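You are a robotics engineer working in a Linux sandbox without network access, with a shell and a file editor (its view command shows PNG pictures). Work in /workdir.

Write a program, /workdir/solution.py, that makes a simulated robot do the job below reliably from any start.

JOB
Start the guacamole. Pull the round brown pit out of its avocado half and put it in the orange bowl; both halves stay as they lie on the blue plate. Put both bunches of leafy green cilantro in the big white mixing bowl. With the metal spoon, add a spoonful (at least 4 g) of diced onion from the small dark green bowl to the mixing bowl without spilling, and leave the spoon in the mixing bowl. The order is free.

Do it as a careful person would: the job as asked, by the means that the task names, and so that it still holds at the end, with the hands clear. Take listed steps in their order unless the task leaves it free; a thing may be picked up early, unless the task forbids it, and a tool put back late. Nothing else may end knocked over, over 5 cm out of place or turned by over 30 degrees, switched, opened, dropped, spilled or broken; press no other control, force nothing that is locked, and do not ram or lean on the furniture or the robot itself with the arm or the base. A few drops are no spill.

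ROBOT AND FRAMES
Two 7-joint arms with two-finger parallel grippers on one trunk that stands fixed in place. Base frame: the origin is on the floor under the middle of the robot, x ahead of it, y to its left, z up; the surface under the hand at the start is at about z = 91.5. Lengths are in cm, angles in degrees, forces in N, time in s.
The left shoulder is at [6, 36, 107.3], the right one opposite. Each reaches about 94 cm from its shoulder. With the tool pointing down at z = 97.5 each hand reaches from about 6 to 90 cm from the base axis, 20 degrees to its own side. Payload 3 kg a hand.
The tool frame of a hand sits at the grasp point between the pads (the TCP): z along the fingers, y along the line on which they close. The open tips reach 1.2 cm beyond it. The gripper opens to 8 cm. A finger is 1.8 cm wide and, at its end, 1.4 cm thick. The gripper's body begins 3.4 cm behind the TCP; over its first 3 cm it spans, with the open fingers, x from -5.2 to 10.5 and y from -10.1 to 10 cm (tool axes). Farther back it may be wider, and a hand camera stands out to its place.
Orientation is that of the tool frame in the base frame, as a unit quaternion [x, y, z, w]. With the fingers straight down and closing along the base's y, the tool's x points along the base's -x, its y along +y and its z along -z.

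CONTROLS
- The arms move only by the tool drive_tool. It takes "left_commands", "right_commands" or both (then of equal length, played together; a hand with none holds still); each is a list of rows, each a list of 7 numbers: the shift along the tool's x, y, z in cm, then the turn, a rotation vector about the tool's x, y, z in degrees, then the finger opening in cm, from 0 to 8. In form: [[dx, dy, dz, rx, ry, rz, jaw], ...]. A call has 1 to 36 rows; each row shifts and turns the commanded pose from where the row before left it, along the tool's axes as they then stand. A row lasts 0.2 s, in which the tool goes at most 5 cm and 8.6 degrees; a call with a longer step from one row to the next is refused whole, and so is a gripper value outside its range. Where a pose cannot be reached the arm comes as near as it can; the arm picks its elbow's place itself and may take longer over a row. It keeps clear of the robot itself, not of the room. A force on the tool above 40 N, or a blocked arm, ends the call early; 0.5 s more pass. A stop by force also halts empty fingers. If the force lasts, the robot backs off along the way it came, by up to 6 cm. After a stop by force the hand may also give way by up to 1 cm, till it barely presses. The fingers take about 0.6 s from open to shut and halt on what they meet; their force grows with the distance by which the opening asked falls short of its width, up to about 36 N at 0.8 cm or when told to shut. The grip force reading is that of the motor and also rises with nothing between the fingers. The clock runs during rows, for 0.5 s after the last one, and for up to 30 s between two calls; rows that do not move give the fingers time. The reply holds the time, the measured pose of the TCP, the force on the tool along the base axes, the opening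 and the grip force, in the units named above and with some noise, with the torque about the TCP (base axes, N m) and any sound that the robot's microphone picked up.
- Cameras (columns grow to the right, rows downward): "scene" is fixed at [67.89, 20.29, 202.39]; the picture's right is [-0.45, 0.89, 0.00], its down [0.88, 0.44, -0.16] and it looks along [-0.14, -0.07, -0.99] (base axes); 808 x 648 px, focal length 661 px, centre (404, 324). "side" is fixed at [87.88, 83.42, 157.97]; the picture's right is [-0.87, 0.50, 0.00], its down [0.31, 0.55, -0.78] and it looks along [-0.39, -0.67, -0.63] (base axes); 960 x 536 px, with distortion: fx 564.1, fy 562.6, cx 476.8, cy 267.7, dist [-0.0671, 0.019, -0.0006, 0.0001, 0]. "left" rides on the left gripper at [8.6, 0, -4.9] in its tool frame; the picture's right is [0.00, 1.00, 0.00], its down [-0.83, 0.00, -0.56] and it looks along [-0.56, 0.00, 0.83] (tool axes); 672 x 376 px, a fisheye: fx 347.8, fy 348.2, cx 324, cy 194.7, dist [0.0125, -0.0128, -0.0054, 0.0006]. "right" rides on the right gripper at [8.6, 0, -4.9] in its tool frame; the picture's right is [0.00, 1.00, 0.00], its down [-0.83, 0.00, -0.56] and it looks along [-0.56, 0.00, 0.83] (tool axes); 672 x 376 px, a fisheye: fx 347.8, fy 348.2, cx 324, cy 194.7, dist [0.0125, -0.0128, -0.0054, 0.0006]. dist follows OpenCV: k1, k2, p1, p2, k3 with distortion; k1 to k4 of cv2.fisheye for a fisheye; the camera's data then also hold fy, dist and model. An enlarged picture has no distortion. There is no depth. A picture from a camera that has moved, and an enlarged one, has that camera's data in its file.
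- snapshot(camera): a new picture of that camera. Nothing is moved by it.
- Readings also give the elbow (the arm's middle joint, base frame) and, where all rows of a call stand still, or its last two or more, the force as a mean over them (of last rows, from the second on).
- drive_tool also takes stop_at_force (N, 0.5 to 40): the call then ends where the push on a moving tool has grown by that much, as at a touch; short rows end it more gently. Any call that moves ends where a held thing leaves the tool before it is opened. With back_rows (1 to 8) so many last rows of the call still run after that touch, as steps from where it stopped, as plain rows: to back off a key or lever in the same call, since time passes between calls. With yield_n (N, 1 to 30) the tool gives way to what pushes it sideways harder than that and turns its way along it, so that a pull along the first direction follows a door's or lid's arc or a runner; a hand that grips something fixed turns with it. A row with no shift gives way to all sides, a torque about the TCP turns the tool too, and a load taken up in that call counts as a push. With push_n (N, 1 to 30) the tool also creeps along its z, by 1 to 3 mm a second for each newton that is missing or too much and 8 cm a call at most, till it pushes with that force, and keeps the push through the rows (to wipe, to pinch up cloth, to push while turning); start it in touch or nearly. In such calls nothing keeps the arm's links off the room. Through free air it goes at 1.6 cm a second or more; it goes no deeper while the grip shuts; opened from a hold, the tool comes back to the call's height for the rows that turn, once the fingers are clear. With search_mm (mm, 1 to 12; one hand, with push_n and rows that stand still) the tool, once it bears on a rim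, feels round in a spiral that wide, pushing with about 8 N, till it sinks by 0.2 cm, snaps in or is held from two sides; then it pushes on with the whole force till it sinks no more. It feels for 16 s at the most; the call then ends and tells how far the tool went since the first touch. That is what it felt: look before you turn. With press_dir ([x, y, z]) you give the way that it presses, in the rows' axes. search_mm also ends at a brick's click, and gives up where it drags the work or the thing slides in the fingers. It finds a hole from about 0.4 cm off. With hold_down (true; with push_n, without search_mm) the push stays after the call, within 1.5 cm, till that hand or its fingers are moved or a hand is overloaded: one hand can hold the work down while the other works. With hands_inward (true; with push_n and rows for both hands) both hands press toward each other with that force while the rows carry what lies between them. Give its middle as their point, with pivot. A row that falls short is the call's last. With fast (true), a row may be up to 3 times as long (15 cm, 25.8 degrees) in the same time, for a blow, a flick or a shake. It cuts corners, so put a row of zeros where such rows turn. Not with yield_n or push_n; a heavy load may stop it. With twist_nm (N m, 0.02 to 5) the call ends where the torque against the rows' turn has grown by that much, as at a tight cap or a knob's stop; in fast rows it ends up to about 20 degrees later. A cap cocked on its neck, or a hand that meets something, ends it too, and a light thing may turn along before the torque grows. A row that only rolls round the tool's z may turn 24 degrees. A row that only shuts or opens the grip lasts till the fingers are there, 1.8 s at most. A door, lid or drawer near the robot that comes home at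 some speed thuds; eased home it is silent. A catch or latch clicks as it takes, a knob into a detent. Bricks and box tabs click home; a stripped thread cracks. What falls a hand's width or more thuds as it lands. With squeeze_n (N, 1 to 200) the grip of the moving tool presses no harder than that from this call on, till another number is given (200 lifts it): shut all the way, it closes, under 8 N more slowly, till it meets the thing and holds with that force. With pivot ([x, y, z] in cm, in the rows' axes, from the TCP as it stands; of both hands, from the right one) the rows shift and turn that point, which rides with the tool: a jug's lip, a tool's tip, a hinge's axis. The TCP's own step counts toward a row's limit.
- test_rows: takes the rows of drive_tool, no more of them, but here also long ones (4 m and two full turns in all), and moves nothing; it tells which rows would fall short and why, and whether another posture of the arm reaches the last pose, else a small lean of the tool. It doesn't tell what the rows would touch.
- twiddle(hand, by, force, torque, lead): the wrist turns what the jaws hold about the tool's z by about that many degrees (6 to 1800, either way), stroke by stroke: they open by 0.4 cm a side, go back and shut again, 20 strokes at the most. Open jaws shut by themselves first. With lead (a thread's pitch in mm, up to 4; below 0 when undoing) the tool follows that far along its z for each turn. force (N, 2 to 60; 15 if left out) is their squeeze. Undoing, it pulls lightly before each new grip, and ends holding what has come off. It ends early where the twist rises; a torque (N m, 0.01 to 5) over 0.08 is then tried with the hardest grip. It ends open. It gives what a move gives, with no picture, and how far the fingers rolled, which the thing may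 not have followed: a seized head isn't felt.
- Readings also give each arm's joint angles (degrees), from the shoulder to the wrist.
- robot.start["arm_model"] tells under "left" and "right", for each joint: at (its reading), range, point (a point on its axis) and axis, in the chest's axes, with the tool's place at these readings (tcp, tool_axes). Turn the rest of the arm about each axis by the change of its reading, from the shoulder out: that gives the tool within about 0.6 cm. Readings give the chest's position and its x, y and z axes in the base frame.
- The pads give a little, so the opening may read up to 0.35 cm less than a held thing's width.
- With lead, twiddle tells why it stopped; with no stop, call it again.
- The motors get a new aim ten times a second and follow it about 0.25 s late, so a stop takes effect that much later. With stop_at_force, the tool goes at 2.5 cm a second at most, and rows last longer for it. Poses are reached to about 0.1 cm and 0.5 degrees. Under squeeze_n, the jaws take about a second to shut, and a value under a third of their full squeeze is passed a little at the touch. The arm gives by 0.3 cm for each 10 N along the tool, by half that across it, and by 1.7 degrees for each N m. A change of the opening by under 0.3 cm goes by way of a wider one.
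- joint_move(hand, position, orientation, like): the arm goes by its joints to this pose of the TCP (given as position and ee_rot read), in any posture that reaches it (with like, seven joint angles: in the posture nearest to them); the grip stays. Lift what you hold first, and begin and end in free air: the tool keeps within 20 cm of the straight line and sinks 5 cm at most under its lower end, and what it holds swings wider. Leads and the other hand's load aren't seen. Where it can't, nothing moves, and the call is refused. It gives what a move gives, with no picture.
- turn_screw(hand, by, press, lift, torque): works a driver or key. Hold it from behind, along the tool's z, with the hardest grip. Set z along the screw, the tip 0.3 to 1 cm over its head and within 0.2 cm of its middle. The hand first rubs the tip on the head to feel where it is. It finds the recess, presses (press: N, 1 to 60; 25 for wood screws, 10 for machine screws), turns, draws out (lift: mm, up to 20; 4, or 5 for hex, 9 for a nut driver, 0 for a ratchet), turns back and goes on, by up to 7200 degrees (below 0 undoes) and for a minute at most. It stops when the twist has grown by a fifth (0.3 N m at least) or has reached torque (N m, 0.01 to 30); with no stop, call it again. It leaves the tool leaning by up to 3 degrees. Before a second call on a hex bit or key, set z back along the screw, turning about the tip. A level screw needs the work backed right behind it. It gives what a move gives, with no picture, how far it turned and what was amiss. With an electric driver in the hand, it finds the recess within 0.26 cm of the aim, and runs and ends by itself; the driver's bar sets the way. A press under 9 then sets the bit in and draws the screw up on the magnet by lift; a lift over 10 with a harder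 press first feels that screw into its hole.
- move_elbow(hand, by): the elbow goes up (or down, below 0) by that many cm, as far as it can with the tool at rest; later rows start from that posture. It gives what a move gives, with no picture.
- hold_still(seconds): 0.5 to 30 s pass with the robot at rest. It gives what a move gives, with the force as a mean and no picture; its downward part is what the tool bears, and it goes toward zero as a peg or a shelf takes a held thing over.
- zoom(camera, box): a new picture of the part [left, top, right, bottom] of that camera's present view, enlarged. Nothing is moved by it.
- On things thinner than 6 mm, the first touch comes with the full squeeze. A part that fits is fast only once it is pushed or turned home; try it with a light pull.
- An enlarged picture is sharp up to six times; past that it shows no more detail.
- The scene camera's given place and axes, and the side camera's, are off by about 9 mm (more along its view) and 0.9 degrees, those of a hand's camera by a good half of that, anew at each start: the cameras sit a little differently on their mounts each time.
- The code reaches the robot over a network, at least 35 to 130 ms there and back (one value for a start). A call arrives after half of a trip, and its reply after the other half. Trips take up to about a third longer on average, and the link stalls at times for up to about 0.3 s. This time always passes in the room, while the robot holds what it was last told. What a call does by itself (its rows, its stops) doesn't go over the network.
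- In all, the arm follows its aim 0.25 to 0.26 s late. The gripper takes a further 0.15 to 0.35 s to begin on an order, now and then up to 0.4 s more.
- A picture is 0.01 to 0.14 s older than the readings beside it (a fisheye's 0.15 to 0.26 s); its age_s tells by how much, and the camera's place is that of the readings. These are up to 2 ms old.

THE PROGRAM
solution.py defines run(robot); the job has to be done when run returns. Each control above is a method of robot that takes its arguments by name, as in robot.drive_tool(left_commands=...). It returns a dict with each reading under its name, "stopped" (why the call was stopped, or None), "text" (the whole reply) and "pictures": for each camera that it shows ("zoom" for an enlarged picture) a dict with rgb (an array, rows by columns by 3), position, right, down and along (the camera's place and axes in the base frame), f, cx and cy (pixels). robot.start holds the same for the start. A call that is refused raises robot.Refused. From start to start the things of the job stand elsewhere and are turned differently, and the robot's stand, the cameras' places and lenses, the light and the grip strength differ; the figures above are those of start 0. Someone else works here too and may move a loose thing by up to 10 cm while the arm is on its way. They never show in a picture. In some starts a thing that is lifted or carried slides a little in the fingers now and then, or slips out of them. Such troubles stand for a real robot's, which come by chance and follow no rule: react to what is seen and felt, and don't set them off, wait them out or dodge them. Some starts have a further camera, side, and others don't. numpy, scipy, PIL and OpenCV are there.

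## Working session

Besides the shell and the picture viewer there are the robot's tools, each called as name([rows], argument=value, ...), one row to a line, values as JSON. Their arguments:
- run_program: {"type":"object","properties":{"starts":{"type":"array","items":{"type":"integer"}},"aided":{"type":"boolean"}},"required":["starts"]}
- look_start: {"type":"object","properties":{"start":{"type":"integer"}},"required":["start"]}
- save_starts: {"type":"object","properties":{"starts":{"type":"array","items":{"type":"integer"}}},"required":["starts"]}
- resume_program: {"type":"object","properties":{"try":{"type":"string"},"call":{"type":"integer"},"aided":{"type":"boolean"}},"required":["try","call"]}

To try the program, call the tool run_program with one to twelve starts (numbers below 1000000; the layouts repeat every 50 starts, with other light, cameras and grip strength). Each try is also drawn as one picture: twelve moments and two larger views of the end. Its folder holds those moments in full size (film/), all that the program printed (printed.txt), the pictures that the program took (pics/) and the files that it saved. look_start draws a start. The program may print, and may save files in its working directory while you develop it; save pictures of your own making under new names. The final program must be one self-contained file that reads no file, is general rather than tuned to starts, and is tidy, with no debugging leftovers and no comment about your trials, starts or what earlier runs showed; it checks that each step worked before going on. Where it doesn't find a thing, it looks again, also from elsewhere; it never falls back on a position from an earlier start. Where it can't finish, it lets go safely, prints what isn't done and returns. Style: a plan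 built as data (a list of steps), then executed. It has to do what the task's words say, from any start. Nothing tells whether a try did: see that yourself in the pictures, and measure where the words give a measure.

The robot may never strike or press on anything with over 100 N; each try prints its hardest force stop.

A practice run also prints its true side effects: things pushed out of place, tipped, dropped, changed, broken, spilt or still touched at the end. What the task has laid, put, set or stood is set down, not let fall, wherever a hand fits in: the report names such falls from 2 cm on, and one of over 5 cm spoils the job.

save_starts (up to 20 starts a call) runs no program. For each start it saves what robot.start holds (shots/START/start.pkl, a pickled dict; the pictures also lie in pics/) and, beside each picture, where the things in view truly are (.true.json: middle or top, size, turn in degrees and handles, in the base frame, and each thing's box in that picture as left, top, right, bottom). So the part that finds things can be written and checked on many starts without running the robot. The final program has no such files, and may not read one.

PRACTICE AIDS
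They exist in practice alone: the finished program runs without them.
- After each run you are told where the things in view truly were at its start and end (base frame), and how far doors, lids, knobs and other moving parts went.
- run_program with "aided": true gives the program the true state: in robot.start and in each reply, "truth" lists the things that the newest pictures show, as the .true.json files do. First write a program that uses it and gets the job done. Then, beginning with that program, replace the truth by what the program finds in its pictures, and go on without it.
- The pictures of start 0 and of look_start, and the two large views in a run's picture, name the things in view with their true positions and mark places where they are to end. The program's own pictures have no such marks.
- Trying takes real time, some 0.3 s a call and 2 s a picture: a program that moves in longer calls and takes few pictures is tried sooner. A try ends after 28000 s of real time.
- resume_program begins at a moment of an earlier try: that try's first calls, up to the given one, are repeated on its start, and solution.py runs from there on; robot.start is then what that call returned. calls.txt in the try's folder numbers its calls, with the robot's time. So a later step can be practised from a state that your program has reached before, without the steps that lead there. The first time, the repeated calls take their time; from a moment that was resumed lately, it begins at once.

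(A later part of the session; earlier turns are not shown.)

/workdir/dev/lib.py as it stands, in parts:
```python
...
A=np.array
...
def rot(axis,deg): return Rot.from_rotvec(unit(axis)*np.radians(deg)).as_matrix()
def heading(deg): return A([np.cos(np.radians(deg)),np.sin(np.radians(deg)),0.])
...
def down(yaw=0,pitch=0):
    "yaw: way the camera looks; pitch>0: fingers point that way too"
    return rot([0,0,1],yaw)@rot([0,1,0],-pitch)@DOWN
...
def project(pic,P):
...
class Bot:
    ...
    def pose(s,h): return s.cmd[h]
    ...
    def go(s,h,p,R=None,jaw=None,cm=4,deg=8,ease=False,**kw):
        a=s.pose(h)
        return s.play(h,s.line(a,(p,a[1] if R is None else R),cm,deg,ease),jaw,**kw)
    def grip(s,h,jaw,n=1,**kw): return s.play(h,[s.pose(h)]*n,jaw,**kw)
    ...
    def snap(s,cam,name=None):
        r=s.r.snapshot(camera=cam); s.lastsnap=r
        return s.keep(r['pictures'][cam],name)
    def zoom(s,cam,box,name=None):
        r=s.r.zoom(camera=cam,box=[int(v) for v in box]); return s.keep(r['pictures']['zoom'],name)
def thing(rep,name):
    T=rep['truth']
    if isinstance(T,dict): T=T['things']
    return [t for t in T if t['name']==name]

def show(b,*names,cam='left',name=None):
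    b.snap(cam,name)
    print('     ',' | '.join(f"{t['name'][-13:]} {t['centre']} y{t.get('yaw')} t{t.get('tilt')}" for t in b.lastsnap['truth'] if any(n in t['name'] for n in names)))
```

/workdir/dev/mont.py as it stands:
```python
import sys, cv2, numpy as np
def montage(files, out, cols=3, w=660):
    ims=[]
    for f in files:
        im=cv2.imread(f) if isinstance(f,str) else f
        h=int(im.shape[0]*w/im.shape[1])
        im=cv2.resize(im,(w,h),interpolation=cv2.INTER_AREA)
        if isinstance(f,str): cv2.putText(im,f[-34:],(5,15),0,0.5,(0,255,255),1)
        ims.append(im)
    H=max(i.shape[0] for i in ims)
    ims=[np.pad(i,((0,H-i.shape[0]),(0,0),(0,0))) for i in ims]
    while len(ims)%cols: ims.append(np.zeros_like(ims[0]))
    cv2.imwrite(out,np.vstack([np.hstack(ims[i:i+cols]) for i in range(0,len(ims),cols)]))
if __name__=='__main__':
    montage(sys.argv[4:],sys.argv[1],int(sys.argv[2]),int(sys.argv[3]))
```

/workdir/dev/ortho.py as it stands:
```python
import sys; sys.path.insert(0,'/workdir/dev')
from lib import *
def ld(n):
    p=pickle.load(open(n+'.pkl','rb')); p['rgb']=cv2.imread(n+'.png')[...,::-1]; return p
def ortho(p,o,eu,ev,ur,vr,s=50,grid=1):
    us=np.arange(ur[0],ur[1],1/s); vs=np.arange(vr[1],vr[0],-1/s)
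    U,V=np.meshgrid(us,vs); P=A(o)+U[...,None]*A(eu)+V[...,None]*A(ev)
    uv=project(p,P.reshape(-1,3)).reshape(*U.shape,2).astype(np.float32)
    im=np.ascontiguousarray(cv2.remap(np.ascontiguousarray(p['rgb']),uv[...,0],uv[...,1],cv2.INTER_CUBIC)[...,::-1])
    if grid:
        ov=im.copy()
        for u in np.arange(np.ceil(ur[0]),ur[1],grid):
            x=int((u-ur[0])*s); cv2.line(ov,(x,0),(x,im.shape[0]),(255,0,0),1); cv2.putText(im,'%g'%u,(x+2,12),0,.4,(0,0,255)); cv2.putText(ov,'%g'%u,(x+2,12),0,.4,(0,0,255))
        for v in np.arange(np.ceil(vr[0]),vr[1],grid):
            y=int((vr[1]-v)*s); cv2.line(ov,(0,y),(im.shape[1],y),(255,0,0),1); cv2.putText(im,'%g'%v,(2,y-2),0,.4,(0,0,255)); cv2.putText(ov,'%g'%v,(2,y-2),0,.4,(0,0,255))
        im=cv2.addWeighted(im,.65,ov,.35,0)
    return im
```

```bash
cd /workdir; cat > solution.py <<'E'
import sys, os, time
sys.path.insert(0,'/workdir/dev')
from lib import *
def run(robot):
    b=Bot(robot); S=robot.start; b.q=True
    pit=A(thing(S,'avocado pit')[0]['centre']); R=down(-130)
    def see(n=None): show(b,'avocado pit','unpitted',name=n)
    b.go('left',pit+[0,0,10],R,jaw=5)
    b.go('left',pit+[0,0,1.3],R,cm=1.5)
    b.grip('left',0); see('grip')
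    b.go('left',pit+[0,0,20],R,cm=2)
    P=A([55,5,112.]); b.go('left',P+[0,0,1.3],down(-130+42))   # narrow end now points to -130
    see()
    d=heading(50)
    # right hand level, fingers along d, camera below
    z=d; x=A([0,0,-1.]); RR=np.stack([x,np.cross(z,x),z],1); RR=rot(np.cross(z,x),0)@RR
    g=P-d*3.6+[0,0,-1.3]
    b.go('right',[40,-25,120],down(50))
    b.go('right',g-d*10,RR)
    b.go('right',g,RR,cm=1); show(b,'avocado pit','unpitted',cam='right',name='r0'); b.snap('scene','s0')
    b.grip('right',0); show(b,'avocado pit','unpitted',cam='right',name='r1')
    p=b.pose('left')[0]
    for i in range(1,9):
        b.go('left',p+[0,0,.12*i],cm=.1); r=robot.hold_still(seconds=1); print(r['left_mean force'],r['right_mean force']); see()
E
```

```text
(no output)
```

run_program(starts=[0], aided=true)

```text
start 0: the program ran to its end; ended at 45 s after 38 calls; force stops 0; side effects: avocado flesh broken; avocado flesh is still touched; avocado pit is still touched; picture: runs/008_start0/film.png
truly, at the start (base frame, cm): avocado pit middle [77.0, 40.2, 95.3], turned 180.0 degrees; serving bowl middle [53.5, 45.7, 94.3], turned 121.0 degrees; cilantro bunch middle [69.8, -21.5, 96.7], turned 180.0 degrees; mixing bowl middle [77.0, 19.5, 96.3], turned 180.0 degrees; cilantro bunch middle [69.1, -27.1, 97.3], turned 180.0 degrees; spoon middle [42.7, 15.9, 92.4], turned -93.0 degrees; onion prep bowl middle [59.5, 17.0, 94.0], turned 180.0 degrees; cutting board middle [72.3, -19.0, 92.5], turned -179.0 degrees; lime half middle [65.4, -32.8, 94.8], turned -140.0 degrees; red onion middle [82.5, -14.7, 96.8], turned -160.0 degrees; lime half middle [71.8, -33.4, 94.8], turned 180.0 degrees; pepper shaker middle [83.6, -25.3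, 98.0], turned -95.0 degrees; salt shaker middle [80.6, -31.2, 98.0], turned -95.0 degrees
truly, at the end (base frame, cm): avocado pit middle [55.0, 5.0, 113.0], turned -138.0 degrees; serving bowl middle [53.5, 45.7, 94.3], turned 121.0 degrees; cilantro bunch middle [69.8, -21.5, 96.7], turned 180.0 degrees; mixing bowl middle [77.0, 19.5, 96.3], turned 180.0 degrees; cilantro bunch middle [69.1, -27.1, 97.3], turned 180.0 degrees; spoon middle [42.7, 15.9, 92.4], turned -93.0 degrees; onion prep bowl middle [59.5, 17.0, 94.0], turned 180.0 degrees; unpitted avocado flesh middle [53.9, 3.8, 109.9], turned -130.0 degrees; cutting board middle [72.3, -19.0, 92.5], turned -179.0 degrees; red onion middle [82.5, -14.7, 96.8], turned -160.0 degrees; kettle switch middle [90.7, 3.8, 95.3], turned to 0.0 degrees (shut 0.0, open 14.0); lime half middle [65.4, -32.8, 94.8], turned -140.0 degrees; pepper shaker middle [83.6, -25.3, 98.0], turned -95.0 degrees; lime half middle [71.8, -33.4, 94.8], turned 180.0 degrees
truly, parts that move: kettle switch turns from 0 (shut) to 14 (open) degrees: 0 at the start, 0 to 0 on the way, 0 at the end
64.2] 
      avocado pit [55.1, 5.2, 112.1] y-138.0 t2 | avocado flesh [54.1, 4.0, 110.0] y-129.0 t12
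t24.7 left at [ 55.05   5.2  113.44] err [0.05 0.2  0.02] 0.3deg F [1.3, 0.9, 1.0] T [0.03, -0.07, -0.01] w 3.0 g 36.3 [23.5, 3.3, 8.9, 105.1, -0.5, 71.5, -55.5] 
[0.86, 0.93, 1.03] [-1.09, -0.72, -0.07]
      avocado pit [55.1, 5.1, 112.3] y-138.0 t2 | avocado flesh [53.9, 3.8, 109.9] y-130.0 t20
t27.4 left at [ 55.     5.12 113.56] err [0.   0.12 0.02] 0.3deg F [1.0, 0.3, 0.5] T [0.03, 0.0, -0.03] w 3.0 g 35.6 [23.5, 3.2, 8.9, 105.0, -0.4, 71.6, -55.5] 
[0.46, 0.59, 0.2] [-0.45, -0.53, -0.04]
      avocado pit [55.0, 5.0, 112.4] y-138.0 t2 | avocado flesh [53.9, 3.7, 109.9] y-130.0 t20
t30.0 left at [ 54.99   5.12 113.56] err [-0.01  0.12 -0.1 ] 0.2deg F [0.4, 0.0, 0.4] T [-0.01, 0.03, 0.02] w 3.0 g 36.0 [23.5, 3.2, 8.9, 105.0, -0.4, 71.6, -55.5] 
[0.22, 0.17, 0.11] [-0.3, -0.06, 0.0]
      avocado pit [55.0, 5.0, 112.5] y-138.0 t2 | avocado flesh [53.9, 3.8, 109.9] y-130.0 t20
t32.7 left at [ 54.99   5.11 113.75] err [-0.01  0.11 -0.03] 0.2deg F [0.2, -0.2, -0.4] T [0.03, -0.02, 0.01] w 3.0 g 35.9 [23.5, 3.2, 8.9, 104.8, -0.4, 71.9, -55.5] 
[-0.12, -0.26, -0.34] [0.07, 0.1, -0.12]
      avocado pit [55.0, 5.0, 112.5] y-138.0 t2 | avocado flesh [53.9, 3.8, 109.9] y-130.0 t20
t35.4 left at [ 55.01   5.09 113.85] err [ 0.01  0.09 -0.05] 0.2deg F [-0.6, -0.2, -0.7] T [0.0, 0.01, 0.01] w 3.0 g 35.8 [23.5, 3.2, 8.9, 104.6, -0.3, 72.1, -55.5] 
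[0.11, -0.07, -0.06] [0.0, -0.01, -0.03]
      avocado pit [55.0, 5.0, 112.6] y-138.0 t2 | avocado flesh [53.9, 3.8, 109.9] y-130.0 t20
t38.0 left at [ 55.02   5.11 114.04] err [0.02 0.11 0.02] 0.2deg F [0.0, 0.7, -0.1] T [-0.01, 0.0, 0.03] w 3.0 g 35.9 [23.5, 3.2, 8.9, 104.4, -0.3, 72.3, -55.5] 
[0.19, 0.12, -0.48] [0.07, -0.13, -0.06]
      avocado pit [55.0, 5.0, 112.8] y-138.0 t2 | avocado flesh [53.9, 3.8, 109.9] y-130.0 t20
t40.7 left at [ 55.01   5.12 114.13] err [ 0.01  0.12 -0.01] 0.2deg F [-0.6, -0.8, -0.8] T [0.02, 0.03, 0.02] w 3.0 g 35.7 [23.5, 3.1, 8.9, 104.3, -0.3, 72.4, -55.5] 
[0.19, -0.01, -0.49] [0.01, 0.22, 0.21]
      avocado pit [55.0, 5.0, 112.9] y-138.0 t2 | avocado flesh [53.9, 3.8, 109.9] y-130.0 t21
t43.4 left at [ 55.     5.1  114.21] err [ 0.    0.1  -0.05] 0.2deg F [0.8, 0.2, -0.1] T [0.0, -0.01, 0.0] w 3.0 g 35.8 [23.5, 3.1, 8.9, 104.2, -0.3, 72.6, -55.5] 
[0.09, -0.02, -0.43] [-0.25, 0.06, 0.11]
      avocado pit [55.0, 5.0, 113.0] y-138.0 t2 | avocado flesh [53.9, 3.8, 109.9] y-130.0 t21
```

```bash
cd /workdir; cut -c1-250 $(ls -d runs/* | tail -1)/printed.txt | head -24
```

```text
t4.2 left at [ 76.84  40.36 105.08] err [-0.16  0.16 -0.22] 0.3deg F [-0.3, 0.1, -0.5] T [0.0, 0.01, 0.01] w 5.0 g 0.0 [0.7, 30.7, -5.7, 78.2, 3.3, 71.3, -135.3] 
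t6.0 left at [77.05 40.31 96.5 ] err [ 0.05  0.11 -0.1 ] 0.2deg F [0.5, -0.2, -0.2] T [0.04, 0.01, 0.01] w 5.0 g 0.0 [0.2, 34.8, -4.7, 84.3, 3.3, 61.0, -135.2] 
t7.2 left at [77.05 40.29 96.46] err [ 0.05  0.09 -0.14] 0.2deg F [0.6, -0.2, 0.6] T [0.04, -0.03, -0.04] w 2.99 g 35.6 [0.2, 34.8, -4.7, 84.3, 3.3, 61.0, -135.2] 
      avocado pit [77.0, 40.2, 95.3] y180.0 t0 | avocado flesh [75.8, 40.0, 93.7] y-172.0 t0
t9.8 left at [ 76.97  40.29 115.37] err [-0.03  0.09  0.07] 0.2deg F [-0.2, -0.4, -1.2] T [-0.06, -0.01, -0.05] w 2.99 g 35.8 [-1.1, 31.4, -3.7, 61.9, 2.1, 86.7, -134.3] 
t12.6 left at [ 55.07   5.26 113.18] err [ 0.07  0.26 -0.12] 0.2deg F [0.5, 0.9, -0.5] T [-0.02, -0.02, 0.02] w 2.99 g 36.0 [23.5, 3.5, 8.8, 105.1, -0.7, 71.7, -55.4] 
      avocado pit [55.1, 5.2, 112.0] y-138.0 t0 | avocado flesh [54.3, 4.3, 110.4] y-130.0 t0
t14.7 right at [ 40.04 -24.98 119.71] err [ 0.04  0.02 -0.29] 0.2deg F [-0.2, 0.1, -0.2] T [-0.02, 0.02, -0.02] w 7.99 g 0.1 [24.5, -36.8, -4.9, 134.6, -3.0, 82.1, -29.3] 
t18.7 right at [ 46.03  -5.42 110.81] err [-0.23 -0.    0.11] 0.5deg F [-0.6, -0.7, -0.6] T [-0.03, 0.02, -0.04] w 7.99 g 0.0 [11.6, -23.2, 22.4, 155.6, 156.7, 48.8, -155.4] 
t21.3 right at [ 52.7    2.29 110.8 ] err [0.01 0.05 0.1 ] 0.3deg F [0.0, 0.5, 0.6] T [-0.02, -0.01, -0.02] w 7.99 g 0.0 [10.0, -4.7, 26.7, 137.1, 160.9, 44.7, -164.2] 
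      avocado pit [55.1, 5.2, 112.0] y-138.0 t0 | avocado flesh [54.3, 4.3, 110.4] y-130.0 t0
t23.5 right at [ 52.71   2.3  110.77] err [0.02 0.06 0.07] 0.1deg F [-1.4, 0.6, 0.3] T [-0.03, 0.0, 0.0] w 3.44 g 29.2 [10.0, -4.6, 26.6, 137.2, 160.8, 45.3, -164.2] 
      avocado pit [55.1, 5.2, 112.1] y-138.0 t2 | avocado flesh [54.1, 4.0, 110.0] y-129.0 t12
t24.7 left at [ 55.05   5.2  113.44] err [0.05 0.2  0.02] 0.3deg F [1.3, 0.9, 1.0] T [0.03, -0.07, -0.01] w 3.0 g 36.3 [23.5, 3.3, 8.9, 105.1, -0.5, 71.5, -55.5] 
[0.86, 0.93, 1.03] [-1.09, -0.72, -0.07]
      avocado pit [55.1, 5.1, 112.3] y-138.0 t2 | avocado flesh [53.9, 3.8, 109.9] y-130.0 t20
t27.4 left at [ 55.     5.12 113.56] err [0.   0.12 0.02] 0.3deg F [1.0, 0.3, 0.5] T [0.03, 0.0, -0.03] w 3.0 g 35.6 [23.5, 3.2, 8.9, 105.0, -0.4, 71.6, -55.5] 
[0.46, 0.59, 0.2] [-0.45, -0.53, -0.04]
      avocado pit [55.0, 5.0, 112.4] y-138.0 t2 | avocado flesh [53.9, 3.7, 109.9] y-130.0 t20
t30.0 left at [ 54.99   5.12 113.56] err [-0.01  0.12 -0.1 ] 0.2deg F [0.4, 0.0, 0.4] T [-0.01, 0.03, 0.02] w 3.0 g 36.0 [23.5, 3.2, 8.9, 105.0, -0.4, 71.6, -55.5] 
[0.22, 0.17, 0.11] [-0.3, -0.06, 0.0]
      avocado pit [55.0, 5.0, 112.5] y-138.0 t2 | avocado flesh [53.9, 3.8, 109.9] y-130.0 t20
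t32.7 left at [ 54.99   5.11 113.75] err [-0.01  0.11 -0.03] 0.2deg F [0.2, -0.2, -0.4] T [0.03, -0.02, 0.01] w 3.0 g 35.9 [23.5, 3.2, 8.9, 104.8, -0.4, 71.9, -55.5] 
[-0.12, -0.26, -0.34] [0.07, 0.1, -0.12]
```

```bash
cd /workdir; sed -n 9,16p runs/008_start0/calls.txt; cat > solution.py <<'E'
import sys, os, time
sys.path.insert(0,'/workdir/dev')
from lib import *
def run(robot):
    b=Bot(robot); S=robot.start; b.jaw['left']=0
    def see(n=None): show(b,'avocado pit','unpitted',name=n)
    p,R=b.pose('right'); b.go('right',p+R[:,2]*.7+[0,0,.3])
    b.grip('right',0,squeeze_n=6); show(b,'avocado pit','unpitted',cam='right',name='r1')
    p=b.pose('left')[0]
    for i in range(0,9):
        b.go('left',p+[0,0,.1*i],cm=.1,say=False); r=robot.hold_still(seconds=1.5); print(r['left_mean force'],r['right_mean force'],r['left_wrist_torque'],r['right_gripper_width']); see()
    see('l2'); b.snap('right','r2')
E
```

```text
9 18.7 s drive_tool
10 21.3 s drive_tool
11 21.4 s snapshot
12 21.5 s snapshot
13 23.5 s drive_tool
14 23.6 s snapshot
15 24.7 s drive_tool
16 26.3 s hold_still
```

resume_program(try="runs/008_start0", call=11, aided=true)

```text
start 0: the program ran to its end; ended at 54 s after 32 calls; force stops 0; side effects: avocado flesh is still touched; avocado pit is still touched; picture: runs/009_start0/film.png
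truly, at the start (base frame, cm): avocado pit middle [77.0, 40.2, 95.3], turned 180.0 degrees; serving bowl middle [53.5, 45.7, 94.3], turned 121.0 degrees; cilantro bunch middle [69.8, -21.5, 96.7], turned 180.0 degrees; mixing bowl middle [77.0, 19.5, 96.3], turned 180.0 degrees; cilantro bunch middle [69.1, -27.1, 97.3], turned 180.0 degrees; spoon middle [42.7, 15.9, 92.4], turned -93.0 degrees; onion prep bowl middle [59.5, 17.0, 94.0], turned 180.0 degrees; cutting board middle [72.3, -19.0, 92.5], turned -179.0 degrees; lime half middle [65.4, -32.8, 94.8], turned -140.0 degrees; red onion middle [82.5, -14.7, 96.8], turned -160.0 degrees; lime half middle [71.8, -33.4, 94.8], turned 180.0 degrees; pepper shaker middle [83.6, -25.3, 98.0], turned -95.0 degrees; salt shaker middle [80.6, -31.2, 98.0], turned -95.0 degrees
truly, at the end (base frame, cm): avocado pit middle [55.0, 5.0, 112.9], turned -138.0 degrees; serving bowl middle [53.5, 45.7, 94.3], turned 121.0 degrees; cilantro bunch middle [69.8, -21.5, 96.7], turned 180.0 degrees; mixing bowl middle [77.0, 19.5, 96.3], turned 180.0 degrees; cilantro bunch middle [69.1, -27.1, 97.3], turned 180.0 degrees; spoon middle [42.7, 15.9, 92.4], turned -93.0 degrees; onion prep bowl middle [59.5, 17.0, 94.0], turned 180.0 degrees; unpitted avocado flesh middle [54.0, 3.7, 109.9], turned -132.0 degrees; cutting board middle [72.3, -19.0, 92.5], turned -179.0 degrees; red onion middle [82.5, -14.7, 96.8], turned -160.0 degrees; kettle switch middle [90.7, 3.8, 95.3], turned to 0.0 degrees (shut 0.0, open 14.0); lime half middle [65.4, -32.8, 94.8], turned -140.0 degrees; pepper shaker middle [83.6, -25.3, 98.0], turned -95.0 degrees; lime half middle [71.8, -33.4, 94.8], turned 180.0 degrees
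truly, parts that move: kettle switch turns from 0 (shut) to 14 (open) degrees: 0 at the start, 0 to 0 on the way, 0 at the end
t22.1 right at [ 53.14   2.83 111.15] err [-0.02  0.01  0.04] 0.1deg F [-0.9, 0.0, -0.7] T [0.01, 0.02, 0.0] w 7.99 g 0.1  
t25.0 right at [ 53.19   2.88 111.11] err [0.03 0.06 0.  ] 0.2deg F [-0.1, -1.3, -0.3] T [-0.07, 0.02, -0.01] w 4.78 g 3.9  
      avocado pit [55.1, 5.2, 112.0] y-138.0 t0 | avocado flesh [54.0, 3.8, 109.9] y-132.0 t31
[-0.25, -0.3, -0.07] [0.05, -0.1, -0.04] [0.0, -0.02, 0.02] 4.65
      avocado pit [55.1, 5.2, 112.0] y-138.0 t0 | avocado flesh [54.0, 3.7, 109.9] y-132.0 t31
[-0.03, -0.13, -0.22] [-0.07, -0.08, 0.04] [0.0, -0.01, 0.0] 4.65
      avocado pit [55.0, 5.2, 112.1] y-138.0 t0 | avocado flesh [54.0, 3.7, 109.9] y-132.0 t31
[-0.1, 0.0, -0.18] [-0.12, -0.15, 0.17] [-0.02, 0.02, -0.02] 4.65
      avocado pit [55.1, 5.1, 112.3] y-138.0 t0 | avocado flesh [54.0, 3.7, 109.9] y-132.0 t31
[0.19, -0.19, -0.25] [-0.15, 0.16, -0.06] [0.03, -0.02, -0.01] 4.65
      avocado pit [55.1, 5.1, 112.4] y-138.0 t0 | avocado flesh [54.0, 3.7, 109.9] y-132.0 t31
[-0.09, 0.17, -0.24] [0.05, -0.01, 0.06] [-0.02, 0.0, 0.02] 4.65
      avocado pit [55.0, 5.1, 112.5] y-138.0 t0 | avocado flesh [54.0, 3.7, 109.9] y-132.0 t31
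[-0.12, 0.09, -0.18] [0.05, 0.11, -0.06] [0.01, 0.01, 0.03] 4.65
      avocado pit [55.0, 5.1, 112.6] y-138.0 t0 | avocado flesh [54.0, 3.7, 109.9] y-132.0 t31
[-0.23, 0.19, -0.27] [-0.01, 0.11, -0.11] [0.02, 0.01, 0.02] 4.65
      avocado pit [55.0, 5.1, 112.7] y-138.0 t0 | avocado flesh [54.0, 3.7, 109.9] y-132.0 t31
[0.16, -0.02, -0.12] [-0.18, 0.08, 0.13] [0.0, 0.02, -0.01] 4.65
      avocado pit [55.0, 5.0, 112.8] y-138.0 t0 | avocado flesh [54.0, 3.7, 109.9] y-132.0 t31
[-0.07, 0.17, -0.15] [-0.05, -0.04, 0.09] [-0.04, 0.03, -0.01] 4.65
      avocado pit [55.0, 5.0, 112.9] y-138.0 t0 | avocado flesh [54.0, 3.7, 109.9] y-132.0 t31
      avocado pit [55.0, 5.0, 112.9] y-138.0 t0 | avocado flesh [54.0, 3.7, 109.9] y-132.0 t31
```

```bash
cd /workdir; d=$(ls -d runs/* | tail -1); head -4 $d/printed.txt | cut -c1-250;  python3 dev/mont.py dev/m1.png 2 600 runs/008_start0/r0.png runs/008_start0/r1.png $d/r1.png $d/r2.png
```

```text
t22.1 right at [ 53.14   2.83 111.15] err [-0.02  0.01  0.04] 0.1deg F [-0.9, 0.0, -0.7] T [0.01, 0.02, 0.0] w 7.99 g 0.1  
t25.0 right at [ 53.19   2.88 111.11] err [0.03 0.06 0.  ] 0.2deg F [-0.1, -1.3, -0.3] T [-0.07, 0.02, -0.01] w 4.78 g 3.9  
      avocado pit [55.1, 5.2, 112.0] y-138.0 t0 | avocado flesh [54.0, 3.8, 109.9] y-132.0 t31
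[-0.25, -0.3, -0.07] [0.05, -0.1, -0.04] [0.0, -0.02, 0.02] 4.65
```

View /workdir/dev/m1.png

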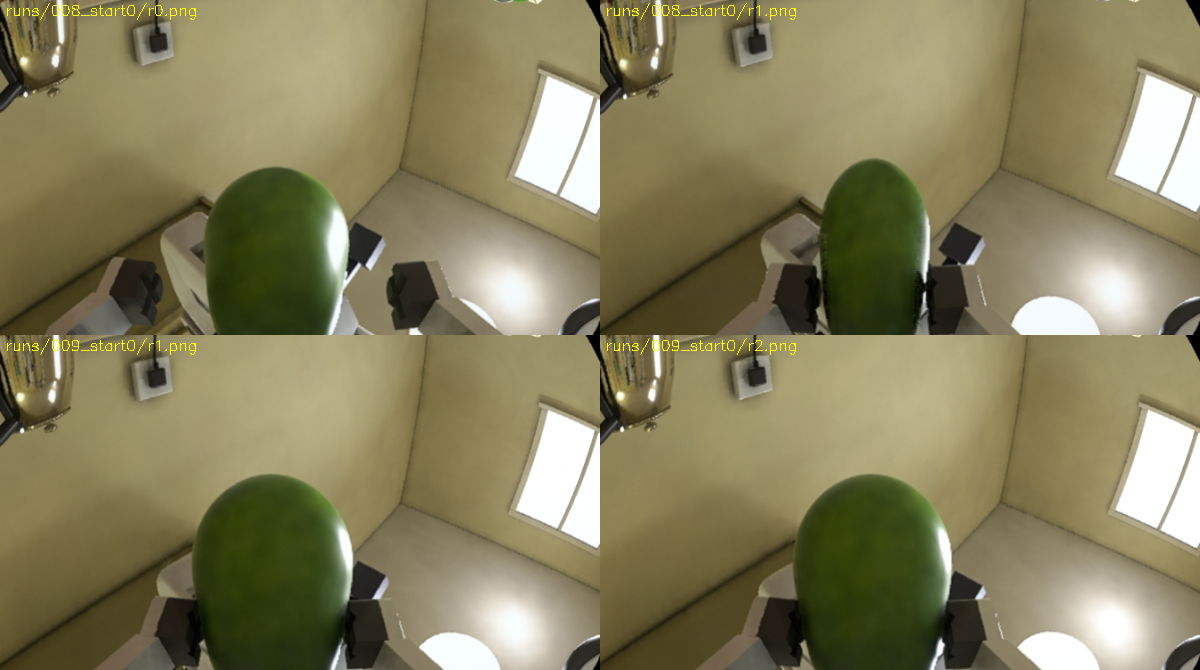

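```bash
cd /workdir; cat > solution.py <<'E'
import sys, os, time
sys.path.insert(0,'/workdir/dev')
from lib import *
def run(robot):
    b=Bot(robot); S=robot.start
    pit=A([77,40.2,95.3]); R=down(-82)
    def see(n=None): show(b,'avocado pit','unpitted',name=n)
    for d in (.15,.35,.6,.9):
        print('depth',d)
        b.go('left',pit+[0,0,2],R,jaw=4.2)
        b.go('left',pit+[0,0,1-d],R,cm=.3); see()
        b.grip('left',0,n=2); see()
        b.go('left',pit+[0,0,1.1],R,cm=.3); see()
        b.go('left',pit+[0,0,1.8],R,cm=.3); see('up%d'%(d*100))
        f=thing(b.lastsnap,'unpitted avocado flesh')[0]
        if f['centre'][2]<93.9: break
        b.go('left',pit+[0,0,1.],R,cm=.3)
        b.grip('left',4.2)
E
```

```text
(no output)
```

resume_program(try="runs/007_start0", call=2, aided=true)

```text
start 0: the program ran to its end; ended at 11 s after 9 calls; force stops 0; side effects: avocado pit is still touched; picture: runs/010_start0/film.png
truly, at the start (base frame, cm): avocado pit middle [77.0, 40.2, 95.3], turned 180.0 degrees; serving bowl middle [53.5, 45.7, 94.3], turned 121.0 degrees; cilantro bunch middle [69.8, -21.5, 96.7], turned 180.0 degrees; mixing bowl middle [77.0, 19.5, 96.3], turned 180.0 degrees; cilantro bunch middle [69.1, -27.1, 97.3], turned 180.0 degrees; spoon middle [42.7, 15.9, 92.4], turned -93.0 degrees; onion prep bowl middle [59.5, 17.0, 94.0], turned 180.0 degrees; cutting board middle [72.3, -19.0, 92.5], turned -179.0 degrees; lime half middle [65.4, -32.8, 94.8], turned -140.0 degrees; red onion middle [82.5, -14.7, 96.8], turned -160.0 degrees; lime half middle [71.8, -33.4, 94.8], turned 180.0 degrees; pepper shaker middle [83.6, -25.3, 98.0], turned -95.0 degrees; salt shaker middle [80.6, -31.2,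 98.0], turned -95.0 degrees
truly, at the end (base frame, cm): avocado pit middle [77.2, 40.1, 96.0], turned 180.0 degrees; serving bowl middle [53.5, 45.7, 94.3], turned 121.0 degrees; cilantro bunch middle [69.8, -21.5, 96.7], turned 180.0 degrees; mixing bowl middle [77.0, 19.5, 96.3], turned 180.0 degrees; cilantro bunch middle [69.1, -27.1, 97.3], turned 180.0 degrees; spoon middle [42.7, 15.9, 92.4], turned -93.0 degrees; onion prep bowl middle [59.5, 17.0, 94.0], turned 180.0 degrees; unpitted avocado flesh middle [76.1, 40.0, 93.6], turned -172.0 degrees; avocado skin middle [76.1, 40.0, 93.5], turned -172.0 degrees; blue plate middle [76.0, 44.0, 92.5], turned 180.0 degrees; pitted avocado flesh middle [75.9, 48.0, 93.6], turned 12.0 degrees; avocado skin middle [75.9, 48.0, 93.5], turned 12.0 degrees; potato masher middle [98.0, 47.0, 94.5], turned -90.0 degrees; red tub lid middle [95.0, 21.5, 92.0], turned -172.0 degrees; kettle base cord middle [109.0, 25.4, 96.0]; cutting board middle [72.3, -19.0, 92.5], turned -179.0 degrees
depth 0.15
t5.5 left at [77.1  40.19 97.18] err [ 0.1  -0.01 -0.12] 0.2deg F [0.5, -0.1, -0.5] T [0.04, 0.01, 0.01] w 4.19 g 0.0  
t6.9 left at [77.23 40.16 96.28] err [ 0.23 -0.04  0.13] 0.3deg F [0.6, 0.5, 4.4] T [-0.01, -0.05, 0.0] w 4.19 g 0.4  
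      avocado pit [77.0, 40.2, 95.2] y180.0 t0 | avocado flesh [75.8, 40.0, 93.6] y-172.0 t0
t8.4 left at [77.26 40.11 96.23] err [ 0.26 -0.09  0.08] 0.2deg F [-1.0, -0.6, 1.2] T [-0.06, 0.04, -0.02] w 3.06 g 36.4  
      avocado pit [77.3, 40.1, 95.2] y180.0 t1 | avocado flesh [76.1, 40.0, 93.6] y-172.0 t0
t9.3 left at [77.27 40.08 96.26] err [ 0.27 -0.12 -0.14] 0.2deg F [0.6, 0.2, 1.5] T [-0.01, -0.03, -0.02] w 3.06 g 36.0  
      avocado pit [77.3, 40.1, 95.3] y180.0 t1 | avocado flesh [76.1, 40.0, 93.6] y-172.0 t0
t10.6 left at [77.21 40.07 96.99] err [ 0.21 -0.13 -0.11] 0.2deg F [-0.3, 0.1, 0.8] T [0.01, -0.01, -0.02] w 3.06 g 36.4  
      avocado pit [77.2, 40.1, 96.0] y180.0 t1 | avocado flesh [76.1, 40.0, 93.6] y-172.0 t0
```

```bash
cd /workdir; d=$(ls -d runs/* | tail -1); head -24 $d/printed.txt | cut -c1-250
```

```text
depth 0.15
t5.5 left at [77.1  40.19 97.18] err [ 0.1  -0.01 -0.12] 0.2deg F [0.5, -0.1, -0.5] T [0.04, 0.01, 0.01] w 4.19 g 0.0  
t6.9 left at [77.23 40.16 96.28] err [ 0.23 -0.04  0.13] 0.3deg F [0.6, 0.5, 4.4] T [-0.01, -0.05, 0.0] w 4.19 g 0.4  
      avocado pit [77.0, 40.2, 95.2] y180.0 t0 | avocado flesh [75.8, 40.0, 93.6] y-172.0 t0
t8.4 left at [77.26 40.11 96.23] err [ 0.26 -0.09  0.08] 0.2deg F [-1.0, -0.6, 1.2] T [-0.06, 0.04, -0.02] w 3.06 g 36.4  
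      avocado pit [77.3, 40.1, 95.2] y180.0 t1 | avocado flesh [76.1, 40.0, 93.6] y-172.0 t0
t9.3 left at [77.27 40.08 96.26] err [ 0.27 -0.12 -0.14] 0.2deg F [0.6, 0.2, 1.5] T [-0.01, -0.03, -0.02] w 3.06 g 36.0  
      avocado pit [77.3, 40.1, 95.3] y180.0 t1 | avocado flesh [76.1, 40.0, 93.6] y-172.0 t0
t10.6 left at [77.21 40.07 96.99] err [ 0.21 -0.13 -0.11] 0.2deg F [-0.3, 0.1, 0.8] T [0.01, -0.01, -0.02] w 3.06 g 36.4  
      avocado pit [77.2, 40.1, 96.0] y180.0 t1 | avocado flesh [76.1, 40.0, 93.6] y-172.0 t0
```

```bash
cd /workdir/runs/004_start0; python3 - <<'E'
import sys; sys.path.insert(0,'/workdir/dev')
from ortho import *
t=ld('cil_topz'); o=ld('cil_oblz'); print(o['position'],t['position'])
a=ortho(t,[0,0,95.5],[1,0,0],[0,1,0],(57,82),(-37,-16),36)
b=ortho(o,[0,0,95.5],[1,0,0],[0,1,0],(57,82),(-37,-16),36)
cv2.imwrite('../../dev/m1.png',np.hstack([a,b]))
E
```

```text
[ 49.42 -24.13 113.12] [ 62.75 -20.61 124.26]
```

View /workdir/dev/m1.png

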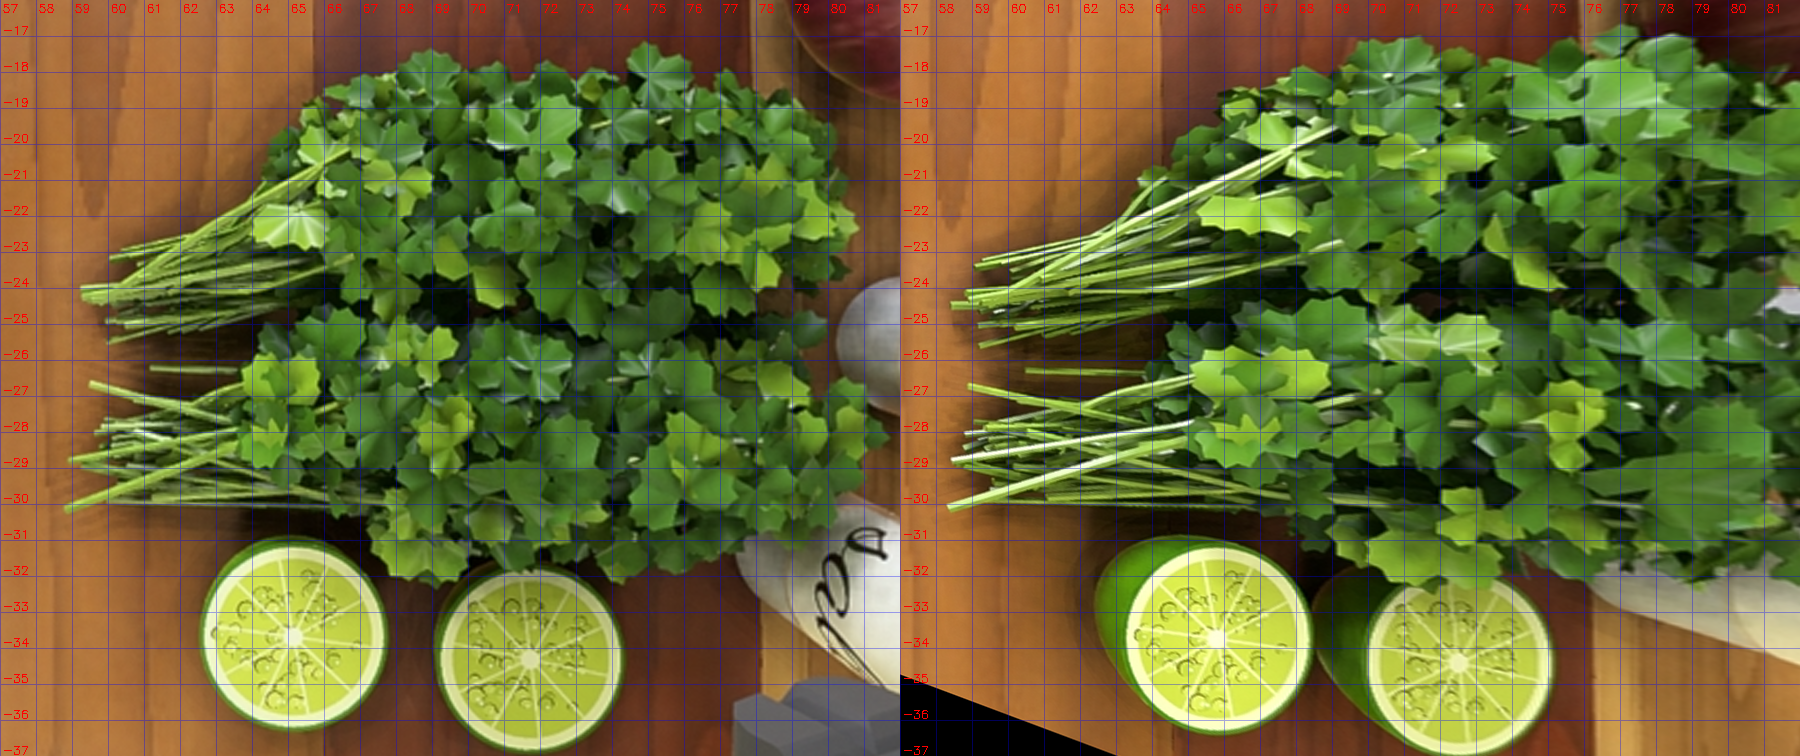

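```bash
cd /workdir; cat > solution.py <<'E'
import sys, os, time
sys.path.insert(0,'/workdir/dev')
from lib import *
def run(robot):
    b=Bot(robot); S=robot.start; b.q=True
    side=S['pictures']['side']; mix=A([77,19.5,0])
    def zs(P,name,r=45):
        u=project(side,P)[0]; b.zoom('side',[u[0]-r,u[1]-r*.56,u[0]+r,u[1]+r*.56],name)
    def see(n=None): show(b,'cilantro','lime','mixing',cam='scene',name=n)
    b.go('left',[60,25,112],down(-25)); zs(A([60,25,118]),'hand',150)
    b.go('left',[35,50,125],down(0))
    for k,(g,yaw,off) in enumerate([(A([62,-23.5,95.5]),14,3),(A([61.8,-28.2,95.5]),0,-3)]):
        R=down(yaw,25)
        b.go('right',g+[0,0,12],R,jaw=4.2)
        b.go('right',g+[0,0,5],R)
        b.go('right',g,R,cm=.5,stop_at_force=4); b.snap('right',f'at{k}'); see()
        b.grip('right',0,squeeze_n=20); see()
        b.go('right',g+[0,0,13],R,cm=1.5); b.snap('right',f'up{k}'); see(); zs(g+[8,0,12],f'ups{k}',120)
        d=38+ (yaw-8)*0
        q=mix-heading(d)*7.5+heading(d+90)*off
        R=down(d+(7 if k==0 else 0),12)
        b.go('right',q+[0,0,109],R); see()
        b.go('right',q+[0,0,98],R,cm=.5,stop_at_force=2); see(); zs(mix+[0,0,100],f'in{k}',150)
        b.grip('right',4.5); see()
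        p,R=b.pose('right'); b.go('right',p-R[:,2]*4+[0,0,1],cm=1); b.go('right',p-heading(d)*15+[0,0,12]); see(f'out{k}'); zs(mix+[0,0,100],f'outs{k}',150)
E
```

```text
(no output)
```

run_program(starts=[0], aided=true)

```text
start 0: the program ran to its end; ended at 56 s after 47 calls; force stops 0; side effects: none; picture: runs/011_start0/film.png
truly, at the start (base frame, cm): avocado pit middle [77.0, 40.2, 95.3], turned 180.0 degrees; serving bowl middle [53.5, 45.7, 94.3], turned 121.0 degrees; cilantro bunch middle [69.8, -21.5, 96.7], turned 180.0 degrees; mixing bowl middle [77.0, 19.5, 96.3], turned 180.0 degrees; cilantro bunch middle [69.1, -27.1, 97.3], turned 180.0 degrees; spoon middle [42.7, 15.9, 92.4], turned -93.0 degrees; onion prep bowl middle [59.5, 17.0, 94.0], turned 180.0 degrees; cutting board middle [72.3, -19.0, 92.5], turned -179.0 degrees; lime half middle [65.4, -32.8, 94.8], turned -140.0 degrees; red onion middle [82.5, -14.7, 96.8], turned -160.0 degrees; lime half middle [71.8, -33.4, 94.8], turned 180.0 degrees; pepper shaker middle [83.6, -25.3, 98.0], turned -95.0 degrees; salt shaker middle [80.6, -31.2, 98.0], turned -95.0 degrees
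truly, at the end (base frame, cm): avocado pit middle [77.0, 40.2, 95.3], turned 180.0 degrees; serving bowl middle [53.5, 45.7, 94.3], turned 121.0 degrees; cilantro bunch middle [70.0, -21.6, 96.7], turned -180.0 degrees; mixing bowl middle [75.4, 18.2, 96.3], turned 180.0 degrees; cilantro bunch middle [69.3, -26.8, 97.3], turned 176.0 degrees; spoon middle [42.7, 15.9, 92.4], turned -93.0 degrees; onion prep bowl middle [59.5, 17.0, 94.0], turned 180.0 degrees; cutting board middle [72.3, -19.0, 92.5], turned -179.0 degrees; red onion middle [82.5, -14.7, 96.8], turned -160.0 degrees; kettle switch middle [90.7, 3.8, 95.3], turned to 0.0 degrees (shut 0.0, open 14.0); pepper shaker middle [83.6, -25.3, 98.0], turned -95.0 degrees; lime half middle [65.9, -33.1, 94.8], turned -140.0 degrees; kettle lid middle [101.7, 3.5, 111.0], turned to -0.0 degrees (shut 0.0, open 82.0); electric kettle middle [99.9, 0.4, 102.5], turned -120.0 degrees; lime half middle [71.8, -33.4, 94.8], turned 180.0 degrees; salt shaker middle [80.6, -31.2, 98.0], turned -95.0 degrees
truly, parts that move: kettle switch turns from 0 (shut) to 14 (open) degrees: 0 at the start, 0 to 0 on the way, 0 at the end; kettle lid turns from 0 (shut) to 82 (open) degrees: -0 at the start, -0 to -0 on the way, -0 at the end
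at [ 61.9  -28.28  96.66] err [ 0.01 -0.03  0.08] 0.1deg F [0.9, -0.5, 2.4] T [-0.01, 0.0, 0.05] w 0.0 g 0.0 [12.5, 4.6, -5.6, 139.5, -13.4, 11.5, 19.6] 
      ilantro bunch [70.0, -21.6, 96.7] y-180.0 t0 | mixing bowl [75.6, 19.5, 96.3] y172.0 t0 | ilantro bunch [69.4, -26.8, 97.2] y176.0 t0 | lime half [65.9, -33.1, 94.8] y-140.0 t0 | lime half [71.8, -33.4, 94.8] y180.0 t0
t41.2 right at [ 61.85 -28.18 108.49] err [ 0.05  0.02 -0.01] 0.1deg F [-0.2, -0.2, -1.5] T [-0.03, 0.0, 0.0] w 0.0 g 0.2 [12.9, -7.7, -4.5, 133.9, -8.6, 29.3, 14.8] 
      ilantro bunch [70.0, -21.6, 96.7] y-180.0 t0 | mixing bowl [75.6, 19.5, 96.3] y172.0 t0 | ilantro bunch [69.3, -26.8, 97.3] y176.0 t0 | lime half [65.9, -33.1, 94.8] y-140.0 t0 | lime half [71.8, -33.4, 94.8] y180.0 t0
[('right hand out of reach, approached as far as the arm can', 'row 11 (row 11: the arm is stretched; short by 0.6 cm and 1.0 degrees)')]
t45.3 right at [ 72.6   11.82 108.99] err [-0.34 -0.7  -0.01] 0.6deg F [0.0, -0.1, 0.3] T [0.02, 0.05, -0.03] w 0.0 g 0.2 [32.9, 58.6, 9.3, 28.0, -8.0, 81.6, -0.2]  ('right hand out of reach, approached as far as the arm can', 'row 11 (row 11: the arm is stretched; short by 0.6 cm and 1.0 degrees)')
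      ilantro bunch [70.0, -21.6, 96.7] y-180.0 t0 | mixing bowl [75.6, 19.5, 96.3] y172.0 t0 | ilantro bunch [69.3, -26.8, 97.3] y176.0 t0
t51.4 right at [72.9  12.77 98.01] err [-0.04  0.25  0.01] 0.2deg F [0.2, -0.3, 0.3] T [-0.01, 0.0, -0.04] w 0.0 g 0.1 [31.4, 55.4, 9.3, 50.2, -8.3, 62.8, 1.0] 
      ilantro bunch [70.0, -21.6, 96.7] y-180.0 t0 | mixing bowl [75.6, 19.5, 96.3] y172.0 t0 | ilantro bunch [69.3, -26.8, 97.3] y176.0 t0
t52.8 right at [72.91 12.76 98.01] err [-0.03  0.24  0.01] 0.2deg F [0.0, 0.0, -0.1] T [0.01, -0.01, 0.0] w 4.5 g 0.0 [31.4, 55.4, 9.3, 50.3, -8.3, 62.7, 0.9] 
      ilantro bunch [70.0, -21.6, 96.7] y-180.0 t0 | mixing bowl [75.4, 18.2, 96.3] y180.0 t0 | ilantro bunch [69.3, -26.8, 97.3] y176.0 t0
t54.5 right at [ 72.31  12.13 102.92] err [0.03 0.12 0.01] 0.2deg F [0.4, -0.5, -0.6] T [0.01, 0.02, 0.0] w 4.5 g 0.1 [31.0, 51.1, 9.6, 50.6, -7.9, 66.6, 0.7] 
t56.0 right at [ 61.02   3.53 110.12] err [-0.1   0.25  0.12] 0.4deg F [-0.6, -0.2, 0.3] T [0.02, 0.0, 0.0] w 4.5 g 0.1 [24.9, 15.3, 12.0, 97.7, -3.6, 55.1, -0.1] 
      ilantro bunch [70.0, -21.6, 96.7] y-180.0 t0 | mixing bowl [75.4, 18.2, 96.3] y180.0 t0 | ilantro bunch [69.3, -26.8, 97.3] y176.0 t0 | lime half [65.9, -33.1, 94.8] y-140.0 t0 | lime half [71.8, -33.4, 94.8] y180.0 t0
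```

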